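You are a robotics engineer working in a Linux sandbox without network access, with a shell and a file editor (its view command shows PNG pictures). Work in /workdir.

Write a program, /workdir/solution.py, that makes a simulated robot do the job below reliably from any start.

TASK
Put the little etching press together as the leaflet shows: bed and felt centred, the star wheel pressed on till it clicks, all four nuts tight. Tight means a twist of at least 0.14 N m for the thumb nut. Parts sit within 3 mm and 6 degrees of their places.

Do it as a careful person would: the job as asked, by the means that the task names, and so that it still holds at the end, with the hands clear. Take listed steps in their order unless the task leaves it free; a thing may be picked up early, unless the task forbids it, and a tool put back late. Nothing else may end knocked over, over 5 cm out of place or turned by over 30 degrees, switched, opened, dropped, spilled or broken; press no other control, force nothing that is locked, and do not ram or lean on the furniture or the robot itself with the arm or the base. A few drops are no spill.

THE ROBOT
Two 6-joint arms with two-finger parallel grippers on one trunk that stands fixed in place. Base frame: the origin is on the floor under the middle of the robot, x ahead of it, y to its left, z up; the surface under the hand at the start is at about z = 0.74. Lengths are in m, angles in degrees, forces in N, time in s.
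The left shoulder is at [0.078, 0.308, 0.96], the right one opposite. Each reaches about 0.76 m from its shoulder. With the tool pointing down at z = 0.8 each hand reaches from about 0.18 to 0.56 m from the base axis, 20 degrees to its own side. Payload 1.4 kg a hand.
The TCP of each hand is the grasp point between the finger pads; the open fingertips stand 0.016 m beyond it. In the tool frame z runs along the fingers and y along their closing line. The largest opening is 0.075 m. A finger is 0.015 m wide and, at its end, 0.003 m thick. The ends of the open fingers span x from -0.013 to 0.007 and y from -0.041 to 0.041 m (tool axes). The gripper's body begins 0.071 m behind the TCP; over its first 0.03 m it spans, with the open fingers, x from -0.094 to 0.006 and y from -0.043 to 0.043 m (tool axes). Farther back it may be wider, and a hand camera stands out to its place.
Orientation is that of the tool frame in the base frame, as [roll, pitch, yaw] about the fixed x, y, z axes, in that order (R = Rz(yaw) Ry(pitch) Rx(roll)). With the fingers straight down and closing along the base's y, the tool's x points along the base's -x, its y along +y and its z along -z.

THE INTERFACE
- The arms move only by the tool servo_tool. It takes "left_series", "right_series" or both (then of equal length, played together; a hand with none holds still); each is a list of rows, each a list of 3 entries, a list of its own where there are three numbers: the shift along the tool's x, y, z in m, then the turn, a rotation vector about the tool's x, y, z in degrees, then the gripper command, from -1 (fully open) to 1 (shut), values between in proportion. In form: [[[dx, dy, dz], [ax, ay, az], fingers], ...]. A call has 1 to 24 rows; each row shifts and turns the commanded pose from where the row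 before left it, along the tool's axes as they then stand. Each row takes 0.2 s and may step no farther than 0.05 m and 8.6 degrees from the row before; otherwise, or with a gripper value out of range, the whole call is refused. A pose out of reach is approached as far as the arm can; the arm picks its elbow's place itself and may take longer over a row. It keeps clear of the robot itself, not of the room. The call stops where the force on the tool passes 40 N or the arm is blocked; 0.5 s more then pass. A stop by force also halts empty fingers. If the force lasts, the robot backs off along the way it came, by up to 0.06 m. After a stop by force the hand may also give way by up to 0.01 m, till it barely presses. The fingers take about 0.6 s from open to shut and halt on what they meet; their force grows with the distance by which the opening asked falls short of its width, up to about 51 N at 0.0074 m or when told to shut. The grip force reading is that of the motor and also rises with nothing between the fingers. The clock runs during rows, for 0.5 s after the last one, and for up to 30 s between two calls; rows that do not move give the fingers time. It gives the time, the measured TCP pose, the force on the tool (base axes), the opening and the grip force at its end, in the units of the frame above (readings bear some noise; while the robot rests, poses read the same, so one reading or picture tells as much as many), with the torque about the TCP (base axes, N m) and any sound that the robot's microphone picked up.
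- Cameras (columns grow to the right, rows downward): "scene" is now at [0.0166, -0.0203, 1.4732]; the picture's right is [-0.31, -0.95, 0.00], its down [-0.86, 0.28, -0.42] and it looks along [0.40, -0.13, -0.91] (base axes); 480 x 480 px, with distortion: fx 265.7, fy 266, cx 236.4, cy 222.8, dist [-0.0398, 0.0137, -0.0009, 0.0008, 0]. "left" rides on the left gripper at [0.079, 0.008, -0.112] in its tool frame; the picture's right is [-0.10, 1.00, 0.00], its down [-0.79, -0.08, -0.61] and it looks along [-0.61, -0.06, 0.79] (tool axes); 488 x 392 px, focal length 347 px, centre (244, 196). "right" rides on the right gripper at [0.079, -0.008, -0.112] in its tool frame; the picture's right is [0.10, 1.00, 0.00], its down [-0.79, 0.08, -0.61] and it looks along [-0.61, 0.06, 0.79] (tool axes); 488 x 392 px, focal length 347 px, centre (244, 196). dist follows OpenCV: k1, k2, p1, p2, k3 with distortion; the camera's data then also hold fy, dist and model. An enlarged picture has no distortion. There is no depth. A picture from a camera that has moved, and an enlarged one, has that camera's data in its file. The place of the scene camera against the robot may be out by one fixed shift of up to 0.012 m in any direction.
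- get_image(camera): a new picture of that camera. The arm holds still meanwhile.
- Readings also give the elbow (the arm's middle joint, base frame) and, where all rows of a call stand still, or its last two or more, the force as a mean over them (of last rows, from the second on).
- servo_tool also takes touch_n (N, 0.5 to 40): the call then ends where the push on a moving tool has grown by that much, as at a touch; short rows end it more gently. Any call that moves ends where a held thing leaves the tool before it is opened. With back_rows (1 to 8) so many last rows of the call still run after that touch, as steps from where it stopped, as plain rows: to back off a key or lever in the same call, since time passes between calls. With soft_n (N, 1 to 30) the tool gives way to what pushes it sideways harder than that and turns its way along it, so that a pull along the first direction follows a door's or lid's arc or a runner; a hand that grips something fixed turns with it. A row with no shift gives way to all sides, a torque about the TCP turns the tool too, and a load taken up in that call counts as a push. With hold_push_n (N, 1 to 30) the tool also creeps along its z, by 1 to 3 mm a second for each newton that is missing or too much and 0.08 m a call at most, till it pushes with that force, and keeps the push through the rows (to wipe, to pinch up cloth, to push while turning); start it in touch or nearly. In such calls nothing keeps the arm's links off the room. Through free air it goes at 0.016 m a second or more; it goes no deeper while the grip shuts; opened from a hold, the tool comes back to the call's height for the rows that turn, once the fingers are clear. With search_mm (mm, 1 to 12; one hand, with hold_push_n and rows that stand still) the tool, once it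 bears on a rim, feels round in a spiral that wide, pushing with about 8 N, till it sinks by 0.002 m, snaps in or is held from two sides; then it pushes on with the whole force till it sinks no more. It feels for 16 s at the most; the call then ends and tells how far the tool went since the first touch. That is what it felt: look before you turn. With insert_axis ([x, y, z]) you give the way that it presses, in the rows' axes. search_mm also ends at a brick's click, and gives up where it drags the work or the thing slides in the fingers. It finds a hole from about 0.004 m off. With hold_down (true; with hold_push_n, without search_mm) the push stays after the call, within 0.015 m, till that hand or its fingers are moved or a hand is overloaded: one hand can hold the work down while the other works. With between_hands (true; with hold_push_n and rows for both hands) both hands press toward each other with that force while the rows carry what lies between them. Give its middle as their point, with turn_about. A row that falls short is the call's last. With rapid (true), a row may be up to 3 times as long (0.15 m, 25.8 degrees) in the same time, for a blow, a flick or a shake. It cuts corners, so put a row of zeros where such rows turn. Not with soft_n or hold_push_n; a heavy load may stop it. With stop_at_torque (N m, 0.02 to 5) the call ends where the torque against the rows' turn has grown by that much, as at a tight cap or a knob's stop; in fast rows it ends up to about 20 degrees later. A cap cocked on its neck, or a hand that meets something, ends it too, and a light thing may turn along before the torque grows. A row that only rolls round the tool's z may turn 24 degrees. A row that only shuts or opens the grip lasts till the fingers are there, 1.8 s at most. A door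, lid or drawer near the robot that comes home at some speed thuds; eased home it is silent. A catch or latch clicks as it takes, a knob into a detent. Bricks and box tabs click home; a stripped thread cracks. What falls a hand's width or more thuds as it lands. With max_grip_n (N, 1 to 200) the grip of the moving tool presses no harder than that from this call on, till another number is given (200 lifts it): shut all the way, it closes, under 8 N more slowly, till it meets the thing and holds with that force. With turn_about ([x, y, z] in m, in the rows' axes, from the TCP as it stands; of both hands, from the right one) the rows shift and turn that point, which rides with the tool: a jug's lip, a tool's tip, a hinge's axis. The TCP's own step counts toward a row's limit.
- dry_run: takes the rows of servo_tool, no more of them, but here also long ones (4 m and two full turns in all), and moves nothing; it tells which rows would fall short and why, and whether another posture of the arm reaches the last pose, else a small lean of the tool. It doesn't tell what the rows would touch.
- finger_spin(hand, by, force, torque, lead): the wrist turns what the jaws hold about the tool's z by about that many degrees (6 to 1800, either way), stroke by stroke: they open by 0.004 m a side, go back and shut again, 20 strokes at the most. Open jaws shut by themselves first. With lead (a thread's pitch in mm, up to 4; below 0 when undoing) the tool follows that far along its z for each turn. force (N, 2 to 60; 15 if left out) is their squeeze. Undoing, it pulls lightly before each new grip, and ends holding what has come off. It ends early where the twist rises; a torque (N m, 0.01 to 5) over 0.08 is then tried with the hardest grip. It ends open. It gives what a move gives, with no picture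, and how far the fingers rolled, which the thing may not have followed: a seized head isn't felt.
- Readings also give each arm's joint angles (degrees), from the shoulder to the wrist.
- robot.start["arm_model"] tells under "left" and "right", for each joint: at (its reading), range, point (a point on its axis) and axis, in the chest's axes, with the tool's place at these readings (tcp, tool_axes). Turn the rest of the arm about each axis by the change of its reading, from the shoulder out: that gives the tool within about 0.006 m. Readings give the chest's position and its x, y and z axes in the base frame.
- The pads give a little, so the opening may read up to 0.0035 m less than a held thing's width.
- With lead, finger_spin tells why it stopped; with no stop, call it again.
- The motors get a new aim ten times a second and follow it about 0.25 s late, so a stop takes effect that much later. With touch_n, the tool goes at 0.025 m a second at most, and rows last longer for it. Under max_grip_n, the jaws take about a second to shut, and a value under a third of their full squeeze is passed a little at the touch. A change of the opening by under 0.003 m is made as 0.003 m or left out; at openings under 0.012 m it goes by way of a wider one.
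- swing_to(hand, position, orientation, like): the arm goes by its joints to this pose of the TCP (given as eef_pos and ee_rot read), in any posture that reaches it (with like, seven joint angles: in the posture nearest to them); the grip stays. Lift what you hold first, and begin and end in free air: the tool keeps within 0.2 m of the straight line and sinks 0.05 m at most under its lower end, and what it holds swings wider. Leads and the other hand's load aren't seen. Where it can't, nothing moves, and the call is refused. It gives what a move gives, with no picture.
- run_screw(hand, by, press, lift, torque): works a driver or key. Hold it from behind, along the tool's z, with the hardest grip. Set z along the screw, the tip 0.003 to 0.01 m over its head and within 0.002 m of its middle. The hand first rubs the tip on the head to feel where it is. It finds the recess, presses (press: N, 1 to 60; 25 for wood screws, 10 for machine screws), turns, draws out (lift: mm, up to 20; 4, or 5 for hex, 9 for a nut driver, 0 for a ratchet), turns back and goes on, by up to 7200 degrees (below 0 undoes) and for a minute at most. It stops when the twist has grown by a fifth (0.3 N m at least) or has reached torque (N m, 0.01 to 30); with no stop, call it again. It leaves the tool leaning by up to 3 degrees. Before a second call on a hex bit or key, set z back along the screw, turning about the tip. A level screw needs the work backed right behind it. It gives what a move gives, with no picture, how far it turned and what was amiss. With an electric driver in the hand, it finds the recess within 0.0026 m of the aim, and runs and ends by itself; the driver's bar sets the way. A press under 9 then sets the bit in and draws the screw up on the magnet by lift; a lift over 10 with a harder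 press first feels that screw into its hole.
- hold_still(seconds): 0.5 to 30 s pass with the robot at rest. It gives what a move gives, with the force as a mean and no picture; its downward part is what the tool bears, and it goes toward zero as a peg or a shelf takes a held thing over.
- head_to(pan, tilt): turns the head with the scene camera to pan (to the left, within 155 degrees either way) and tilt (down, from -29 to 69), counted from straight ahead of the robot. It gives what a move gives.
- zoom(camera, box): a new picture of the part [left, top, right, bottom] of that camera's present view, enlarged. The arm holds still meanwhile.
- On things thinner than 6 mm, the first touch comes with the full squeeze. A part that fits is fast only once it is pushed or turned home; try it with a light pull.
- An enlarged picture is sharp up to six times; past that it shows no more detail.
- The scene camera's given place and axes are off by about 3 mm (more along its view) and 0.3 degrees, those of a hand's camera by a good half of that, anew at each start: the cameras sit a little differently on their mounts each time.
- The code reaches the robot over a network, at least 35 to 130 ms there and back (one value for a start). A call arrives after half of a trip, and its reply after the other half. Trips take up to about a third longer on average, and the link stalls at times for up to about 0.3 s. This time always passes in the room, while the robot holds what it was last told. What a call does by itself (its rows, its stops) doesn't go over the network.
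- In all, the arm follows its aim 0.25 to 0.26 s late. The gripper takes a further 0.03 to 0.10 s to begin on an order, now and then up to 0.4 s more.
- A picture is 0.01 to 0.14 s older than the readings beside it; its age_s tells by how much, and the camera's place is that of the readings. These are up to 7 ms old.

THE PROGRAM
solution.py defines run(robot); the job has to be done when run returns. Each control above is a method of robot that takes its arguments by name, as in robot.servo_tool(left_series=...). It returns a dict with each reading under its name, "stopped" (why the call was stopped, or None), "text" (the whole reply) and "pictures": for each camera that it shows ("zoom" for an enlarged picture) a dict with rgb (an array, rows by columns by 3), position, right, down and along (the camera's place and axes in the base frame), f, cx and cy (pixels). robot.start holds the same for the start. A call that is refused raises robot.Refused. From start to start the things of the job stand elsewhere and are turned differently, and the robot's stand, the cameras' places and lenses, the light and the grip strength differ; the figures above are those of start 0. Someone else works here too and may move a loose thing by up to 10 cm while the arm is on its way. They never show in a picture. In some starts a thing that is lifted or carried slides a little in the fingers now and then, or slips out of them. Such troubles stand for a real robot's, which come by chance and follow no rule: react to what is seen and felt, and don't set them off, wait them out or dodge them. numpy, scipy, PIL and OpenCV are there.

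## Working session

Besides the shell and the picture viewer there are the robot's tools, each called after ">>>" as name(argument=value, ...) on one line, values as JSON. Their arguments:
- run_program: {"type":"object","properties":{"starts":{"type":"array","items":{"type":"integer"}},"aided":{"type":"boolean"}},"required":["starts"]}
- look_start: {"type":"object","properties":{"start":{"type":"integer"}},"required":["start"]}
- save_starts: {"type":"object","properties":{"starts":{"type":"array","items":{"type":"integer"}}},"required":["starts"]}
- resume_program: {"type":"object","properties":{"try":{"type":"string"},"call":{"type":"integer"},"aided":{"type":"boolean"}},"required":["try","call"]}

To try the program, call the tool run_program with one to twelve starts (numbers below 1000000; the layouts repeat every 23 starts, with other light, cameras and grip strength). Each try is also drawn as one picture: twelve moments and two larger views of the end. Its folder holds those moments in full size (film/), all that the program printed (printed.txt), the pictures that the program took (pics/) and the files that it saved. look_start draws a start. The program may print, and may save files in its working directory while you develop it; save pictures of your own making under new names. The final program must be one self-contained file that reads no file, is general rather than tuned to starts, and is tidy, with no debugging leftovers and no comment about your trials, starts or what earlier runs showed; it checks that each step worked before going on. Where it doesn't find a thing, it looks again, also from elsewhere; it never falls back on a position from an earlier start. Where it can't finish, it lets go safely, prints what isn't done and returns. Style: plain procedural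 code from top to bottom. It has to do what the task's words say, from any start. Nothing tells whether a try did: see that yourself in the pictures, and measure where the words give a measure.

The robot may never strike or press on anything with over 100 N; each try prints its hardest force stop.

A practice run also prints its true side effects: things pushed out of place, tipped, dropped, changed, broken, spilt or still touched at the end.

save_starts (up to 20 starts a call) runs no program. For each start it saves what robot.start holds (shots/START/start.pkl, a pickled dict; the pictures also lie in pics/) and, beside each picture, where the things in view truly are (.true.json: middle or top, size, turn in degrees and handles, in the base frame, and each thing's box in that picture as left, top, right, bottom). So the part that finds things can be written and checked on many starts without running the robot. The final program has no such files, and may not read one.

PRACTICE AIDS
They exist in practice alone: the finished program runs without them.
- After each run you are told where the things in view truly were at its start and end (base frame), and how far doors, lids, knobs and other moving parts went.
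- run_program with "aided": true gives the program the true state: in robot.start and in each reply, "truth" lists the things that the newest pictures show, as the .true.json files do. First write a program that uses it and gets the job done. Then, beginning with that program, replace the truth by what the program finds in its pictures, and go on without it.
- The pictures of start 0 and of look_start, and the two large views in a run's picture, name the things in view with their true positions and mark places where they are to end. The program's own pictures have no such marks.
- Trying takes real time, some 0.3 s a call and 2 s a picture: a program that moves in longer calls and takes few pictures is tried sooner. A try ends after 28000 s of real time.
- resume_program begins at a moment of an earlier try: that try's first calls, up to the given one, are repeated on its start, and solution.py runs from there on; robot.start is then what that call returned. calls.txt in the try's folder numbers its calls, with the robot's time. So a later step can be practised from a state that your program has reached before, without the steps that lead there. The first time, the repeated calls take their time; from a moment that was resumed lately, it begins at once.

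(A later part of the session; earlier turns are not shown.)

View /workdir/runs/047_start47/film.png

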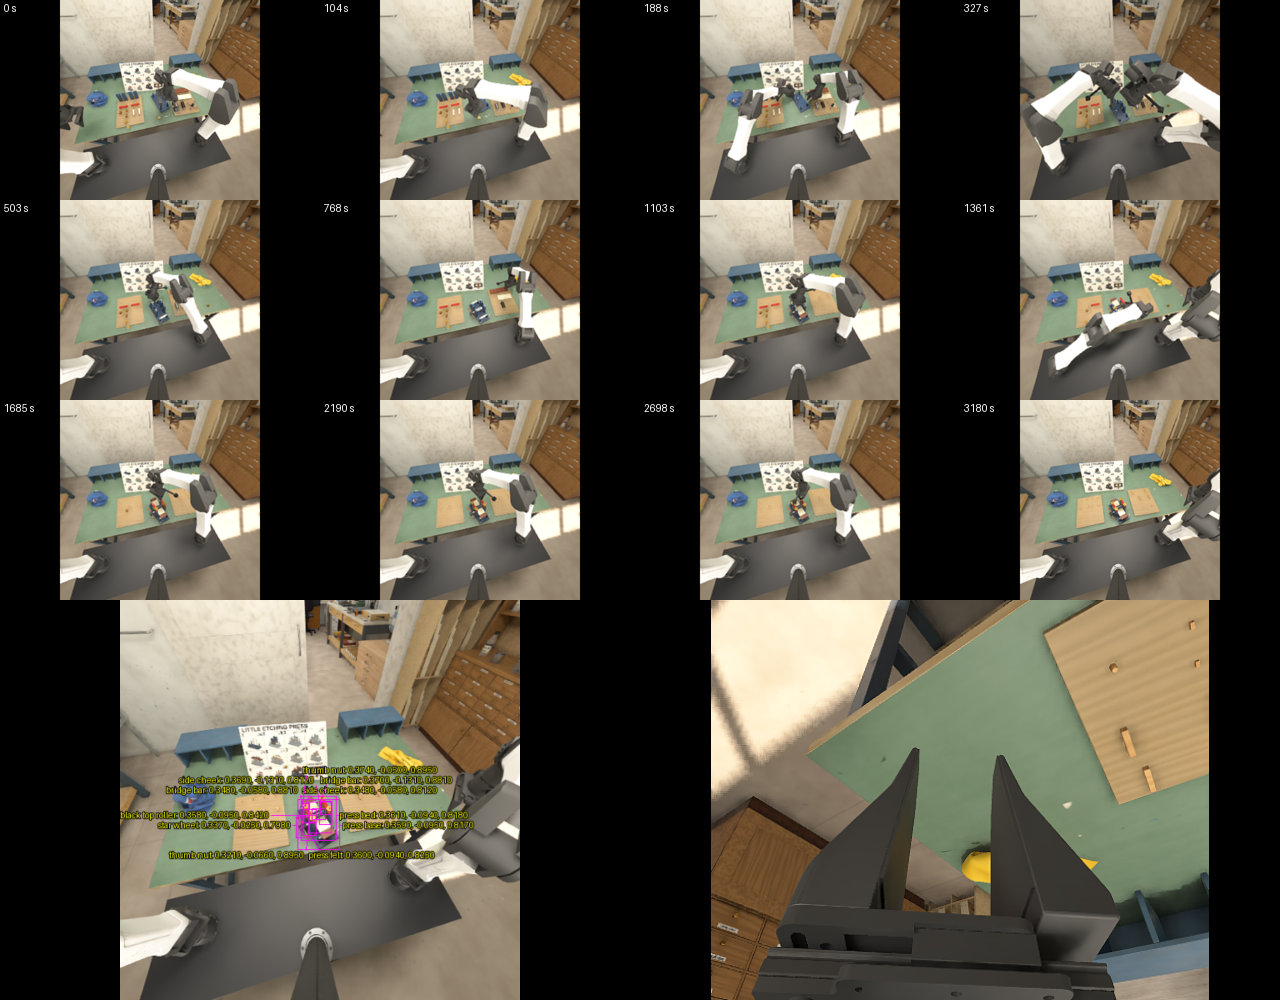

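```bash
cd /workdir; for s in 57 47 46 56 53; do echo == $s; grep "push \|centre \[\|TROUBLE the fingers" runs/047_start$s/printed.txt | grep -v push_in | sed 's/, 0.0\]/]/g; s/, -0.0\]/]/g; s/  */ /g' | cut -c1-140; done
```

```text
== 57
[614 t1026] centre [[1.3, 1.4], [-1.6, 0.6]]
[624 t1044] push bed [54. 28. 0.] left 2.6 open 36.0 [-0.5 0.2 -6.3 0.1 0.2 0.1] [ 0.6 -0.1 0.2]
[626 t1046] push reach 0.3 [-3.1 1.2 -3.1 0.1 0.8 -0.2]
[630 t1050] push bed [54. 28. 0.] left -0.2 open 37.0 [-1. -1.9 -2.3 0. 0.6 -1.5] [ 0.33 -0.13 -0.33]
[639 t1073] centre [[0.7, -0.8], [-2.0, -1.5]]
[650 t1094] push felt [ 54. -27. 0.] left 2.8 open 12.9 [-2.2 -0.1 -3.6 -0.1 0.3 0.1] [-5. 2.9 -0.9]
[652 t1097] push reach 3.9 [-3.5 0.7 -0. -0.1 0.5 0. ]
[656 t1101] push felt [ 54. -27. 0.] left 1.5 open 14.2 [-0. 1. 3.2 -0.9 -0.3 1.9] [-0.22 0.36 0.02]
[658 t1104] push reach 1.4 [-1.4 -0.7 -1.6 -0.1 0.5 0. ]
[662 t1109] push felt [ 54. -27. 0.] left 1.3 open 13.2 [ 0.6 -0.3 -1.5 -0.8 0.4 1.2] [ 1.35 -0.46 0.17]
[664 t1112] push reach 3.2 [-1. 0.9 1.2 0. 0.5 -0.1]
[677 t1141] centre [[0.8, 0.7], [-2.4, 1.5]]
[688 t1162] push felt [-54. 27. 0.] left 2.6 open 15.8 [ 0.2 0.8 -5.3 -0.4 -0.1 0.1] [0.3 0.4 1.6]
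[690 t1165] push reach 2.6 [-0.6 -0.5 0.2 -0.3 0. -0.1]
[694 t1169] push felt [-54. 27. 0.] left 1.2 open 13.9 [ 2.1 -5. 0.8 -0.7 0.3 1.1] [ 0.75 -0.85 -0.79]
[696 t1172] push reach 0.2 [-1.2 0.9 -1.2 0.3 0. 0.1]
[700 t1175] push felt [-54. 27. 0.] left -1.9 open 15.8 [-1.6 -2.3 -2.7 0.1 0.3 1.1] [-0.89 0.33 0.16]
[707 t1199] centre [[1.5, -0.7], [-1.1, -2.6]]
[715 t1215] push felt [-70. 0. 0.] left 2.6 open 35.6 [-0.4 0.9 -5.1 0.1 0.3 0.1] [-0.3 1. 1.8]
[717 t1218] push reach 1.7 [-0.8 1. -0.9 0.2 0.3 0.1]
[721 t1221] push felt [-70. 0. 0.] left 1.3 open 37.6 [ 0.3 1. -0.8 0.2 0.3 -0. ] [-0.1 -0.12 0.08]
[723 t1224] push reach 0.7 [-1. 0.6 -1. -0. 0.2 -0.1]
[727 t1228] push felt [-70. 0. 0.] left 1.6 open 35.6 [-1.1 0.8 -1. -0.2 0.2 -0.4] [ 0.35 -0.22 0.73]
[729 t1231] push reach 1.3 [-1.2 0.2 0.1 -0.4 0.3 0. ]
[740 t1258] centre [[3.6, -0.3], [2.4, -2.1]]
[1388 t2462] centre [[3.3, -0.1], [2.0, -1.8]]
[1396 t2478] push bed [100. 0. 0.] left 2.0 open 13.9 [ 2. 0.3 -4.8 0.1 -0.3 0.1] [ 2. -0.4 0.6]
[1398 t2481] push reach 3.3 [-1.8 -0. -2.7 0.2 0.6 -0.1]
[1402 t2485] push bed [100. 0. 0.] left 2.1 open 12.9 [-2.6 0.5 -4.3 0. 0.9 -0.1] [-3.25 0.73 0.31]
[1404 t2488] push reach 2.7 [-0.8 1.4 -0.5 0. 0.2 -0.1]
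[1408 t2491] push bed [100. 0. 0.] left 1.9 open 13.9 [-0.6 0.6 0.9 -0.2 0.1 -0.3] [-0.02 0.18 -0.22]
[1410 t2494] push reach 3.3 [-0.7 0.1 -0.6 -0.2 0.2 -0. ]
[1423 t2522] centre [[3.1, -0.8], [1.8, -2.1]]
[1431 t2537] push bed [100. 0. 0.] left 1.8 open 12.9 [ 1. -0.7 -3.6 -0. -0.2 0. ] [1.2 0.4 1.9]
[1433 t2540] push reach 3.6 [-2.5 1. -0.8 0.1 0.3 0.1]
[1437 t2543] push bed [100. 0. 0.] left 1.4 open 12.9 [-4.4 0.8 -3.7 0. 0.5 -0.1] [-1.98 0.42 -0.09]
[1439 t2546] push reach 0.3 [ 1.6 -0.8 0.7 0. -0.3 -0.1]
[1443 t2550] push bed [100. 0. 0.] left 0.9 open 12.9 [ 2.2 -2.6 2.3 -0.4 -0.5 -0.3] [ 2.91 -0.74 -0.25]
[1445 t2553] push reach 4.3 [-3. 1. -2.7 -0. 0.6 0.1]
[1458 t2580] centre [[1.7, -1.0], [1.2, -2.1]]
[1680 t3005] centre [[1.7, -0.7], [1.4, -1.9]]
[1910 t3363] centre [[1.4, -0.6], [1.1, -1.8]]
== 47
[616 t1077] centre [[-14.6, 1.1], [-12.2, 0.4]]
[616 t1077] TROUBLE no way to push the bed or the felt to the middle ['attempt', 'f', 'centre_felt', 'carry_out']
Trouble: no way to push the bed or the felt to the middle
[616 t1077] TROUBLE no way to push the bed or the felt to the middle ['attempt', 'f', 'centre_felt', 'carry_out']
Trouble: no way to push the bed or the felt to the middle
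[1249 t2377] centre [[-13.5, 0.2], [-11.7, 0.1]]
[1257 t2395] push bed [-100. 0. 0.] left 10.0 open 13.6 [ 0.7 1.5 -2.8 -0. -0.5 0.2] [ 2.4 1.5 -0.8]
[1259 t2398] push reach 13.4 [-3.3 -2.2 -3.7 -0.3 0.8 0. ]
[1263 t2403] push bed [-100. 0. 0.] left 7.3 open 14.5 [-6.2 -2.8 -4.8 -0.2 1. -0.1] [-2.89 -0.96 0.1 ]
[1265 t2407] push reach 8.6 [-1.3 0.1 -1.2 -0.2 0.1 0.1]
[1269 t2411] push bed [-100. 0. 0.] left 2.1 open 14.5 [-4.7 -1.1 -1. -0.1 0.1 -0.1] [ 0.15 -0.06 -0.11]
[1271 t2414] push reach 3.2 [-0.7 0.8 -0.8 -0.3 0. 0. ]
[1282 t2439] centre [[-6.6, -0.3], [-5.3, 0.0]]
[1290 t2454] push bed [-100. 0. 0.] left 5.9 open 15.4 [-0.4 0.6 -6.4 -0.1 -0. 0.1] [-2.5 0. 0.5]
[1292 t2457] push reach 8.9 [-3. -1.8 -1.4 -0.5 0.6 -0.1]
[1296 t2461] push bed [-100. 0. 0.] left 3.9 open 14.2 [-3.4 -0.6 -0.9 -0.5 0.3 -0.1] [0.84 0.42 0.24]
[1298 t2464] push reach 5.6 [-1.4 -0.8 0.1 -0.2 0.1 -0. ]
[1302 t2468] push bed [-100. 0. 0.] left 3.9 open 14.2 [-2.4 -1.2 -1.1 -0.4 0.3 -0. ] [-1.48 -0.54 0.14]
[1304 t2471] push reach 4.5 [ 0.2 -0.2 -1.1 -0.1 0.1 -0.1]
[1315 t2497] centre [[-4.1, -0.1], [-2.7, -0.1]]
[1323 t2512] push bed [-100. 0. 0.] left 3.4 open 15.1 [ 0.7 0.5 -4.4 -0.2 -0. 0. ] [-5.6 -2.4 0.6]
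[1325 t2515] push reach 4.5 [-1.2 -1.2 -1.4 -0.1 0.7 0. ]
[1329 t2519] push bed [-100. 0. 0.] left 3.2 open 15.1 [-1.9 -0.9 -2.4 -0.2 0.8 0.1] [-1.04 -0.53 -0.03]
[1331 t2522] push reach 4.1 [-0.4 -1. -0.6 -0.3 0.2 -0. ]
[1335 t2525] push bed [-100. 0. 0.] left 2.5 open 14.2 [-1.4 -0.5 -0.9 -0.4 0.2 0. ] [-0.28 -0.07 -0.01]
[1337 t2528] push reach 2.3 [ 1.1 -0.2 1.6 -0.1 -0.1 0.1]
[1348 t2554] centre [[-3.2, -0.3], [-2.0, -0.3]]
[1488 t2826] centre [[-2.9, -0.5], [-2.1, -0.5]]
[1496 t2842] push bed [-100. 0. 0.] left 2.5 open 14.2 [-0.5 -0.6 -4.3 0.1 -0.1 0.2] [-3.4 -1.8 0.1]
[1498 t2846] push reach 2.9 [-1.6 2.1 1.2 0.2 -0.1 0.1]
[1502 t2849] push bed [-100. 0. 0.] left 3.2 open 15.4 [-1.1 2.4 1.4 -0.1 -0. 0. ] [ 1.16 0.78 -0.54]
[1504 t2852] push reach 6.8 [-3.4 -0.4 -4.4 -0.6 0.6 -0.1]
[1508 t2856] push bed [-100. 0. 0.] left 3.3 open 16.2 [-1.5 0.8 -4.3 -0.6 0.3 -0.1] [-2.47 -0.9 -0.02]
[1510 t2859] push reach 3.2 [ 0.7 0.4 0.5 0.1 0.1 -0.1]
[1521 t2887] centre [[-3.1, -0.5], [-2.1, -0.5]]
[1529 t2902] push bed [-100. 0. 0.] left 2.6 open 15.1 [-0.6 -0.6 -5.9 0.1 0.2 0. ] [-0.3 -0.7 1.3]
[1531 t2905] push reach 4.6 [-2.3 -0.5 -0.5 0.1 0.3 -0.1]
[1535 t2909] push bed [-100. 0. 0.] left 2.5 open 15.4 [-2.8 -0.2 -0.9 -0.1 0.4 -0. ] [-0.24 -0.18 0.17]
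[1537 t2912] push reach 2.7 [-0.2 0.7 -0.7 -0.3 0. -0.1]
[1541 t2916] push bed [-100. 0. 0.] left 2.1 open 14.5 [-1.9 -0.1 -2.7 -0.5 0.3 -0.1] [-2.94 -1.2 -0.26]
[1543 t2919] push reach 3.2 [-0.2 -0.3 0.4 0.1 0. -0.1]
[1556 t2947] centre [[-2.2, -0.3], [-1.4, -0.4]]
[1564 t2962] push bed [-100. 0. 0.] left 1.8 open 15.4 [-1.1 -1.2 -4.3 -0.4 0.1 -0.1] [-4.9 -2.1 -0.1]
[1566 t2965] push reach 2.3 [-0.7 -0.8 -1.7 -0.1 0.2 -0.1]
[1570 t2969] push bed [-100. 0. 0.] left 1.8 open 14.8 [-2.4 -0.6 -3. -0.2 0.4 -0.1] [-2.23 -0.95 0.38]
[1572 t2972] push reach 2.0 [ 0.3 -0.9 -0.6 -0.2 -0.1 -0.2]
[1576 t2976] push bed [-100. 0. 0.] left 1.8 open 15.7 [-0.7 -1.1 -2.3 -0.3 0.1 -0.1] [-1.63 -0.65 0.42]
[1578 t2979] push reach 3.3 [-0.5 -0.8 0.2 -0. 0.2 -0.1]
[1591 t3006] centre [[-2.1, -0.3], [-1.5, -0.4]]
[1708 t3180] centre [[-1.9, -0.3], [-1.5, -0.4]]
== 46
[876 t2081] centre [[-0.4, 1.8], [0.2, 0.9]]
[886 t2103] push bed [54. 28. 0.] left 3.2 open 13.6 [ 0.4 -0. -5. 0.2 -0.1 0.2] [0.8 0. 1.8]
[888 t2106] push reach 2.2 [ 0.9 0.6 -0.4 0.1 -0. -0.1]
[892 t2109] push bed [54. 28. 0.] left 1.0 open 13.9 [-0.6 -4. -2.1 -0.2 0.6 -1.4] [-0.93 -0.32 0.16]
[894 t2112] push reach 0.5 [ 0.4 0.8 1. -0. -0. -0.5]
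[898 t2116] push bed [54. 28. 0.] left 1.2 open 13.0 [-0.1 0.1 0.5 -0. 0.1 -0.4] [1.02 0.76 0.42]
[900 t2119] push reach 1.2 [-0.8 0.8 -0.9 -0.2 0.1 -0.1]
[911 t2145] centre [[-0.7, 0.8], [-0.2, -0.2]]
[1751 t3799] centre [[-4.2, 1.0], [-3.6, 0.2]]
[1759 t3815] push bed [-100. 0. 0.] left 4.2 open 14.6 [ 0.7 1. -4.6 0.1 -0.3 0.5] [-1.7 -1.4 2.3]
[1761 t3818] push reach 4.8 [ 1.1 1.6 -0.5 0.5 -0.3 -0. ]
[1765 t3822] push bed [-100. 0. 0.] left 1.1 open 15.5 [ 5.5 1.6 -0.3 0.6 -0.5 0. ] [ 1.37 1.79 -0.69]
[1767 t3825] push reach 1.8 [ 0.5 0.4 -0.1 -0.1 -0.1 -0. ]
[1771 t3829] push bed [-100. 0. 0.] left 0.4 open 13.0 [ 0.1 -2.2 -0.5 -0.5 0.1 0. ] [-0.33 -0.18 -0.04]
[1780 t3853] centre [[-0.5, 0.9], [-0.1, 0.1]]
[1827 t3945] centre [[-0.4, 0.9], [0.3, 0.2]]
[1946 t4110] centre [[-0.5, 1.0], [0.2, 0.3]]
== 56
[603 t1091] centre [[1.0, 0.7], [-0.2, -1.8]]
[613 t1114] push felt [-54. -27. -0.] left 3.2 open 14.0 [ 0.6 -0.2 -5.9 0.2 0.1 0. ] [0.1 0. 1.2]
[615 t1117] push reach 2.0 [-0.1 -0.8 0.6 -0.1 0.2 -0.1]
[619 t1120] push felt [-54. -27. -0.] left 0.6 open 14.6 [-1.5 2.6 0.1 -0.1 0.3 -1.2] [-0.03 -0.27 -0.5 ]
[628 t1150] centre [[0.8, 0.9], [0.3]]
[1394 t2586] centre [[-4.2, 1.8], [-4.4, 0.9]]
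[1402 t2604] push bed [-100. 0. 0.] left 4.2 open 14.6 [ 0.5 -0.3 -6.1 0.1 -0.3 -0. ] [-0.2 -0.1 1.5]
[1404 t2606] push reach 3.7 [-0.1 0.2 -1. 0. -0.2 -0. ]
[1408 t2610] push bed [-100. 0. 0.] left 3.6 open 14.9 [ 2. -1.3 0.1 -0.2 -0.3 -0.2] [ 0.8 -0.78 -0.4 ]
[1410 t2613] push reach 5.1 [ 1.3 -1.9 0.6 -0.4 -0.1 -0. ]
[1414 t2617] push bed [-100. 0. 0.] left 0.3 open 15.8 [ 5.1 -1.6 0.4 -0.4 -0.1 -0.1] [ 1.23 -1.24 -0.01]
[1585 t2974] centre [[-0.2, 1.8], [-1.0, 0.8]]
[1801 t3398] centre [[-0.2, 1.9], [-1.0, 0.8]]
== 53
[748 t1454] centre [[0.7, 1.2], [0.2, 0.7]]
[756 t1474] TROUBLE the fingers do not get to the bed ['attempt', 'f', 'centre_sideways', 'carry_out']
[768 t1505] TROUBLE the fingers do not get to the bed ['attempt', 'f', 'centre_sideways', 'carry_out']
[1469 t2931] centre [[0.4, 1.2], [-0.1, 0.5]]
[1568 t3117] centre [[0.5, 1.3], [0.0, 0.5]]
[1758 t3467] centre [[0.3, 1.2], [-0.0, 0.4]]
```

```bash
cd /workdir; f(){ awk -F'[][ ]' -v a=$2 -v b=$3 '$2>=a && $2<=b' runs/047_start$1/printed.txt | grep -v "False 0.00" | sed 's/  */ /g' | cut -c1-150; }; f 53 749 768; echo; f 46 1300 1312; echo; f 56 1416 1428; ls runs/047_start53/ | grep "v_075"
```

```text
[752 t1468] follow_base () [405. -41. 744. -0. 0. -14.]
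[752 t1468] see right base True 0.69 n245 s3.8 [ 0.4 0.6 2.1 -0.2 0.1 -0.2] 
[752 t1468] see right bed True 0.85 n92 s3.2 [ 0. 0.2 0.1 1.2 -0.3 0.4] 
[753 t1470] slide right miss [ 0.5 3.1 4.7 0.9 -0.6 0.2] F [ 2.3 3.6 -0.8]
[754 t1471] slide right miss [ 0.8 0.1 1.2 0.2 -0.2 -0.1] F [ 1.4 2.7 -1.1]
[755 t1473] slide right miss [-1.4 -0.7 -5.8 -0.2 0.3 -0.1] F [-0.6 0. 1.4]
[756 t1474] TROUBLE the fingers do not get to the bed ['attempt', 'f', 'centre_sideways', 'carry_out']
[756 t1474] checkpoint trouble?
[757 t1476] slide right miss [-0.2 -0.9 1.4 0. -0. -0.1] F [ 0.5 0.7 -2.1]
[764 t1500] see right base True 0.72 n255 s3.2 [ 0.4 0. 2. -0.5 0. -0.1] 
[764 t1500] see right bed True 0.83 n80 s2.3 [-0.2 0.2 0.1 0.5 -0.1 -0.1] 
[765 t1501] slide right miss [-0.5 2.5 3.3 0.5 -0.4 -0. ] F [0.7 1. 0.5]
[766 t1502] slide right miss [ 1.2 0. 2. 0.5 -0. -0.4] F [ 0.2 3.4 -0.3]
[767 t1504] slide right miss [-0.2 -0.4 -6.5 0. 0.3 -0.2] F [-0.5 -0.2 1.3]
[768 t1505] TROUBLE the fingers do not get to the bed ['attempt', 'f', 'centre_sideways', 'carry_out']

[1301 t2764] slide right miss [-1.1 -0.5 0.4 0. 0.1 0.3] F [-0.4 -0.6 -2.1]
[1301 t2764] pull 8.6 [-0.4 -0.6 -2.1] [ 1.1 0.5 8.6 -0. -0.1 -0.3]
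[1303 t2770] slide right miss [-2. 1.7 -4.9 0.4 0.9 1.2] F [-2.45 -2.05 -0.8 ]
[1305 t2772] see right base False 0.54 n130 s3.9 [ 2.8 -3.2 2. -0.2 -0.5 0.2] 
[1305 t2772] see right cheek True 0.78 n37 s2.7 [ 0.8 -1.3 1.4 0.2 -0.2 -0.2] 
[1305 t2772] follow_base () [356. -76. 744. -0. 0. -1.]
[1305 t2772] see right cheek True 0.77 n47 s3.9 [-0.1 -0.5 2. -0.1 0.1 -0.5] 
[1305 t2772] see right bridge True 0.83 n152 s2.7 [ 1.6 -0.5 -2.2 1.5 -1.9 0.8] 
[1305 t2772] see right nut True 0.81 n141 s1.2 [-1.1 -0.2 1.8 0.2 -0.2 0. ] 
[1308 t2772] follow_base () [352. -75. 744. -0. 0. -0.]
[1308 t2772] seek_base True [352. -75. 744. -0. 0. -0.] 
[1308 t2772] TROUBLE the base has been moved ['advance', 'insert', 'g', 'measure']
[1308 t2772] checkpoint trouble?
[1311 t2787] see right nut True 0.76 n152 s1.5 [ 0.6 0.8 1.6 -0.4 -0.1 0. ] 
[1312 t2788] slide right miss [ 0.1 -0. 1.1 -0.1 -0.1 0.2] F [-2.5 2.4 1.1]

[1418 t2629] follow_base () [441. 33. 744. 0. 0. 1.]
[1418 t2629] see scene base True 0.74 n638 s1.9 [-2.5 -0.1 3.9 0.1 0.2 -0.1] 
[1418 t2629] see scene cheek True 0.84 n114 s1.3 [-0.9 0.2 2.4 -0. 0.1 0.1] 
[1418 t2629] see scene cheek True 0.73 n145 s1.9 [ 0.2 0.2 -0.4 -0.1 0.1 0.3] 
[1418 t2629] see scene bridge True 0.82 n46 s3.0 [ 7.7 1.7 -9.4 0. 0.2 -0.1] 
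[1418 t2629] see scene bridge True 0.83 n92 s1.7 [ 5.3 0.4 -7.1 0.2 0.3 0.1] 
[1418 t2629] see scene felt True 0.80 n262 s0.4 [-0.2 -0.2 -1.4 0. 0.1 -0.1] 
[1418 t2629] see scene drive False 0.71 n16 s1.3 [ 3.3 0.3 -6.4 0.1 0. -0.1] 
[1418 t2629] see scene bed True 0.82 n288 s3.9 [ 6.4 1.2 -9.1 0.2 -1.1 0. ] 
[1418 t2629] measure True bed miss [ 0.9 -2.3 0.3 -0.1 0.9 0.2] in hand 
[1420 t2639] go_to_see True left bed 
[1421 t2639] see left base False 0.52 n559 s5.0 [ 2.3 -1.4 0.1 -0.5 -0.6 0.4] 
[1421 t2639] see left cheek False 0.64 n23 s3.2 [ 2.5 1.4 -2.6 0.2 -0. 0.3] 
[1421 t2639] see left cheek True 0.72 n262 s3.5 [ 2.3 2.6 -1.9 0.3 -0.1 0.1] 
[1421 t2639] see left bridge True 0.84 n161 s1.5 [ 0.5 -1.2 -1.7 -0.4 2.4 0.4] 
[1421 t2639] see left bridge True 0.84 n38 s1.8 [ 0.3 -1.7 -2.1 0.1 0.3 0.2] 
[1421 t2639] see left felt True 0.86 n110 s1.6 [ 0.2 -0.9 -0.4 -0.2 0.3 0.2] 
[1421 t2639] see left drive False 0.67 n40 s3.2 [-0.9 3.6 4.9 -0. -0. 0.2] 
[1421 t2639] see left bed True 0.81 n242 s2.3 [ 0.9 -0.9 -0.8 0.1 0.2 0.1] 
[1425 t2639] follow_base () [440. 33. 744. 0. 0. 1.]
[1425 t2639] seek_base True [440. 33. 744. 0. 0. 1.] 
[1425 t2639] TROUBLE the base has been moved ['<genexpr>', 'second_look', 'g', 'measure']
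[1425 t2639] checkpoint trouble?
[1427 t2650] screw 0 1.7
v_0752_right_bed.jpg
```

```bash
cd /workdir; awk -F'[][ ]' '$2>=330 && $2<=760' runs/047_start46/printed.txt | grep "grip \|put_down\|set_aside\|TROUBLE\|register\|release\|lower\|draw_nearer" | sed 's/  */ /g' | cut -c1-150
```

```text
[338 t716] lower True drop 0.0 miss [ 0.3 0.3 -0.3 -0.6 -0.4 0. ] 
[343 t721] release 1 [('cheek', array([-0.4, 1. , -0.3, -0.1, 0.3, -0.3]))] 
[356 t755] grip guide right True cost 6.3 open 12.7 hold [ -0. -5. 12. 122. 122. -11.] lean 10 
[377 t788] lower True drop 0.0 miss [-0.4 0.6 0. -0. 0. -0.8] 
[382 t792] release 0 [('guide', array([ 0. , 0.1, 0. , -0. , 0. , -0. ]))] 
[395 t821] grip guide left True cost 5.3 open 12.7 hold [ -0. 1. 12. -127. -127. -0.] lean 1 
[414 t848] lower True drop 0.0 miss [-0.3 0.3 0.4 -2.1 0. -0.4] cpu3
[419 t853] release 1 [('guide', array([-0., 0., 0., 0., 0., -0.]))] 
[432 t882] grip drive right True cost 17.4 open 29.5 hold [ 0. -11. 12. -122. 122. 11.] lean 11 
[450 t910] lower True drop 30.0 miss [ -0.2 0.1 -32.6 0.9 0. 0.6] cpu6
[456 t917] release 0 [('drive', array([-0. , 0.6, -0. , -0. , 0. , 0. ]))] 
[464 t937] grip wheel right False cost 11.6 open 44.3 hold [ -6. -5. 29. -46. 122. 15.] lean 24 cpu3
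[481 t983] register wheel q0.59 [ 600. -348. 786. 81. -111. -33.] 
[482 t992] set_aside False wheel [ 600. -348. 786. 81. -111. -33.] 
[482 t992] set_aside False wheel [ 600. -348. 786. 81. -111. -33.] 
[482 t992] TROUBLE no way to take the wheel ['advance', 'advance', 'fetch', 'get_at']
[498 t1031] register wheel q0.58 [ 595. -341. 749. 0. -0. 5.] 
[507 t1057] grip wheel right False cost 21.5 open 28.5 hold [ -9. 9. 36. 47. 113. -27.] lean 20 
[601 t1399] register wheel q0.63 [ 573. -318. 769. 76. 11. 148.] 
[602 t1408] set_aside False wheel [ 573. -318. 769. 76. 11. 148.] 
[602 t1408] set_aside False wheel [ 573. -318. 769. 76. 11. 148.] 
[602 t1408] TROUBLE no way to take the wheel ['advance', 'advance', 'fetch', 'get_at']
[698 t1771] register wheel q0.69 [ 312. -503. 749. -0. 0. 10.] 
[709 t1792] grip wheel right True cost 6.1 open 20.5 hold [ -5. 5. 31. 54. 131. -20.] lean 40 
[726 t1818] lower False drop 0.0 miss [ 1.8 11.8 1.5 0.2 0. 0.4] 
[747 t1862] lower False drop 0.0 miss [ 0.9 11.6 -0.7 0.3 0. 0.6] 
```

```bash
cd /workdir; diff -rq src src_047; wc -l src/*; cat src/88*
```

```text
   214 src/10_geometry.py
   116 src/20_parts.py
    66 src/30_arm.py
   191 src/40_filter.py
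   295 src/50_vision.py
   383 src/55_find.py
   337 src/60_motion.py
   213 src/65_survey.py
   263 src/70_grasp.py
   205 src/72_stance.py
   320 src/75_skills.py
   155 src/80_base.py
   288 src/85_seat.py
   242 src/87_fasten.py
   130 src/88_centre.py
    76 src/90_job.py
  3494 total


# ---------------------------------------------------------------- the bed and the felt in the middle

# How far short of an end a finger is set down before it pushes.
SPARE = 5.0


def layers():
    return [part for kind in LAYERS for part in parts_of(kind) if part.seated]


def off_centre():
    """How far the bed and the felt are from the middle of the press, in the base's axes."""
    return np.array([spot(inverse(where(world.base)) @ where(part)) * [1, 1, 0] for part in layers()])


def watch_bed():
    """Look where the bed, which rolls at a touch, and the felt on it are now."""
    bed, felt = layers()
    loosen(bed, 1.3 * LAYER_PLAY)
    loosen(felt, 0.3 * LAYER_PLAY)
    for arm in world.arms:
        park(arm)
    measure(bed, SEATS['bed'][0], [world.scene])
    any(second_look(arm, bed, SEATS['bed'][0]) for arm in world.arms[::1 if spot(where(bed))[1] > 0 else -1])
    log('centre', off_centre().round(1).tolist())


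def plan_push(part, move, x=0.0, raised_by=0.0):
    """The best way to push the bed or the felt with the back of a finger: at an end, or at x along a side.

    The move and the poses of the tool are given in the part's frame.
    """
    way, best = unit(move), Record(cost=np.inf)
    at = x * X - way * part.shape.high
    aside, inward, roll = np.array(list(itertools.product(range(-50, 51, 10), range(-20, 26, 5), SIGNS))).T
    depth = dict(bed=6.0, felt=2.6)[part.kind] - raised_by
    tips = np.c_[depth * np.tan((14 + inward).clip(0) * RAD), 0 * aside, 6 * np.abs(np.sin(aside * RAD)) - depth]
    rim = frame(at + part.shape.high * Z, -way, np.cross(way, Z), Z)
    turned = rim @ shift(tips) @ turn(Y, -inward) @ turn(X, aside) @ pointing(90 * roll)
    for arm, opening in itertools.product(world.arms, (24, 46)):
        tools = turned @ shift(-np.c_[1 + 0 * roll, roll * (opening / 2 + 3), 16 + 0 * roll])
        costs = reach_cost(arm, where(part) @ tools, [25 * Z]) + (inward / dict(bed=15, felt=7)[part.kind]) ** 2
        costs[(inward < 0) & (part.kind == 'felt')] = np.inf
        some = cheapest(costs, 120)
        widths, things = np.full(len(some), opening + 2 * norm(move)), obstacles(arm, layers())
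        costs = costs[some] + room_cost(where(part) @ tools[some], widths, things, [20 * Z], 2)
        for i in cheapest(costs, 1):
            if costs[i] < best.cost:
                best = Record(cost=costs[i], part=part, at=at, move=move, arm=arm, tool=tools[some[i]], opening=opening)
    return best


def plan_side_push(part, raised_by):
    """The best way to push the bed or the felt sideways; the end that is pushed goes a little past the middle."""
    T, pushes = inverse(where(world.base)) @ where(part), []
    way = -np.sign(spot(T)[1]) * Y
    for x in (54, -54, 62, -62):
        length = min(1.8 * abs(spot(T)[1]), 1.5 - spot(T, x * X) @ way)
        pushes.append(plan_push(part, length * way, x, raised_by) if length > 1 else Record(cost=np.inf))
        pushes[-1].cost += abs(x) / 4 - 5 * length
    return min(pushes, key=lambda push: push.cost)


def carry_out(push):
    """Set a finger beside the bed or the felt, push by opening the fingers, and see what has come of it."""
    if push.cost == np.inf:
        raise Trouble('no way to push the bed or the felt to the middle')
    part, arm, way = push.part, push.arm, unit(push.move)
    narrow, moving = push.opening - 2 * SPARE, layers()[:1 + LAYERS.index(part.kind)]
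    # Pushed at one end of a side, the part swings about its other end.
    effect = np.r_[way, way[1] * Z / push.at[0] / RAD] / (1 + abs(way[1]))

    def look_at_end(share):
        for layer in moving:
            loosen(layer, share * np.maximum(LAYER_PLAY, 3 * np.abs(effect)))
        ends = [apply(where(layer), layer.shape.corners[layer.shape.corners @ push.at > 0]) for layer in layers()]
        look(arm.camera, [world.base] + moving, np.concatenate(ends), 20)

    use(arm)
    set_fingers(arm, narrow, max_grip_n=15)
    travel(arm, hover_above(arm, where(part) @ push.tool, push.opening))
    look_at_end(0.1)
    if not come_down(arm, lifted(where(part) @ push.tool, 22)):
        raise Trouble(f'the fingers do not get to the {part.kind}')
    run_up = plan_run_up(arm, where(part) @ push.tool, Z)
    arrive(arm, lifted(where(part) @ push.tool, 10), run_up)
    look_at_end(0.3)
    goal = spot(part.T, push.at + push.move) @ way
    arrive(arm, lifted(where(part) @ push.tool, 5), run_up)
    for count in range(3):
        left = goal - spot(part.T, push.at) @ way
        log('push', part.kind, push.at, f'left {left:.1f} open {arm.opening:.1f}', between(arm.tool, where(part) @ push.tool).round(1), arm.force)
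        if count and not 0.8 < left < norm(push.move) + 1:
            break
        arrive(arm, where(part) @ push.tool, run_up)
        stay(arm)
        reach = between(arm.tool, where(part) @ push.tool)[:3] @ where(part)[:3, :3] @ way + left + 0.6 * count - 0.4
        log('push reach', round(reach, 1), between(arm.tool, where(part) @ push.tool).round(1))
        for opening in (push.opening + 2 * reach - 3.5, push.opening + 2 * reach, narrow):
            set_fingers(arm, opening)
        part.T = nudge(part.T, left * effect)
        look_at_end(0.5)
    withdraw(arm)
    watch_bed()


def centre_sideways(within):
    """Push the bed and then the felt sideways, unless they are so near to the middle of the press."""
    for part, raised_by in itertools.product(layers(), (0, -0.8)):
        if abs(off_centre()[LAYERS.index(part.kind), 1]) > within:
            carry_out(plan_side_push(part, raised_by))


def centre_felt():
    """While the felt still lies free, push it along the bed to its middle."""
    felt = layers()[1]
    for raised_by in (0, -0.8, 0.8):
        if abs(spot(felt.T)[0]) > 1.2:
            carry_out(plan_push(felt, -spot(felt.T)[0].clip(-8, 8) * X, 0, raised_by))


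def centre_bed(within):
    """Unless the bed and the felt are so near to the middle of the press, push the bed along until they are."""
    moves = np.arange(-10, 10.1, 0.1)[:, None] * X
    for _ in range(3):
        worst = norm(off_centre() + moves[:, None]).max(1)
        if norm(off_centre()).max() > max(within, worst.min() + 0.5):
            carry_out(plan_push(layers()[0], moves[worst.argmin()]))
```

```bash
cd /workdir; cat src/90*
```

```text
# ---------------------------------------------------------------- the job

def free_hands():
    """Put down what the hands hold, and take them out of the way."""
    for arm in world.arms:
        if room_along(arm, true_joints(arm)[None])[0] < 12:
            withdraw(arm)
        if arm.load:
            stow(arm)
        park(arm)


def attempt(step, *arguments, tries=6):
    """Run a step, and after each trouble free the hands and run it again; False if it never gets through."""
    for count in range(tries):
        try:
            if count:
                free_hands()
            step(*arguments)
            return True
        except Exception as trouble:
            print('Trouble:', trouble)
    return False


def set_down(arm):
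    """Lower a load that finds no better place until it bears on something, and leave it there."""
    feel_toward(arm, lifted(arm.tool, TABLE - apply(where(arm.load), arm.load.shape.corners)[:, 2].min()), 4)
    let_go(arm, None)
    withdraw(arm)


def undone():
    """What is not done, in words."""
    left = [f'a {kind} is not in its place' for kind in SEATS if open_seats(kind)]
    left += ['the wheel has not clicked'] * (not world.clicked)
    left += [f'the {kind} is not in the middle' for kind, off in zip(LAYERS, off_centre()) if norm(off) > 3]
    return left + ['a nut is not tight' for nut in parts_of('nut') if not nut.tight]


def assemble():
    """Mount the parts in the leaflet's order; False if one does not get to its place."""
    for kind in SEATS:
        if not attempt(mount, kind):
            return False
        if kind == 'felt' and attempt(watch_bed, tries=2):
            attempt(centre_sideways, 1.2, tries=2)
            attempt(centre_felt, tries=2)
    return True


def fasten():
    """Bring the nuts down in stages, so that the bridges stay level, and tighten each of them twice over."""
    for level in (3.0, 1.7, 0.4, None, None):
        for number in range(len(RODS)):
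            attempt(screw, number, level)
        if level and level > 1 and attempt(watch_bed, tries=2):
            attempt(centre_sideways, 2.1, tries=1)
            attempt(centre_bed, 1.5, tries=2)
    attempt(watch_bed, tries=2)


def run(robot):
    wake(robot)
    list_parts()
    if attempt(get_ready, tries=3):
        attempt(place_base, tries=4)
        if assemble():
            fasten()
    if not attempt(free_hands, tries=3):
        for arm in world.arms:
            if arm.load:
                attempt(set_down, arm, tries=1)
    print('Not done: ' + '; '.join(undone()) if undone() else 'The press is put together.')
```

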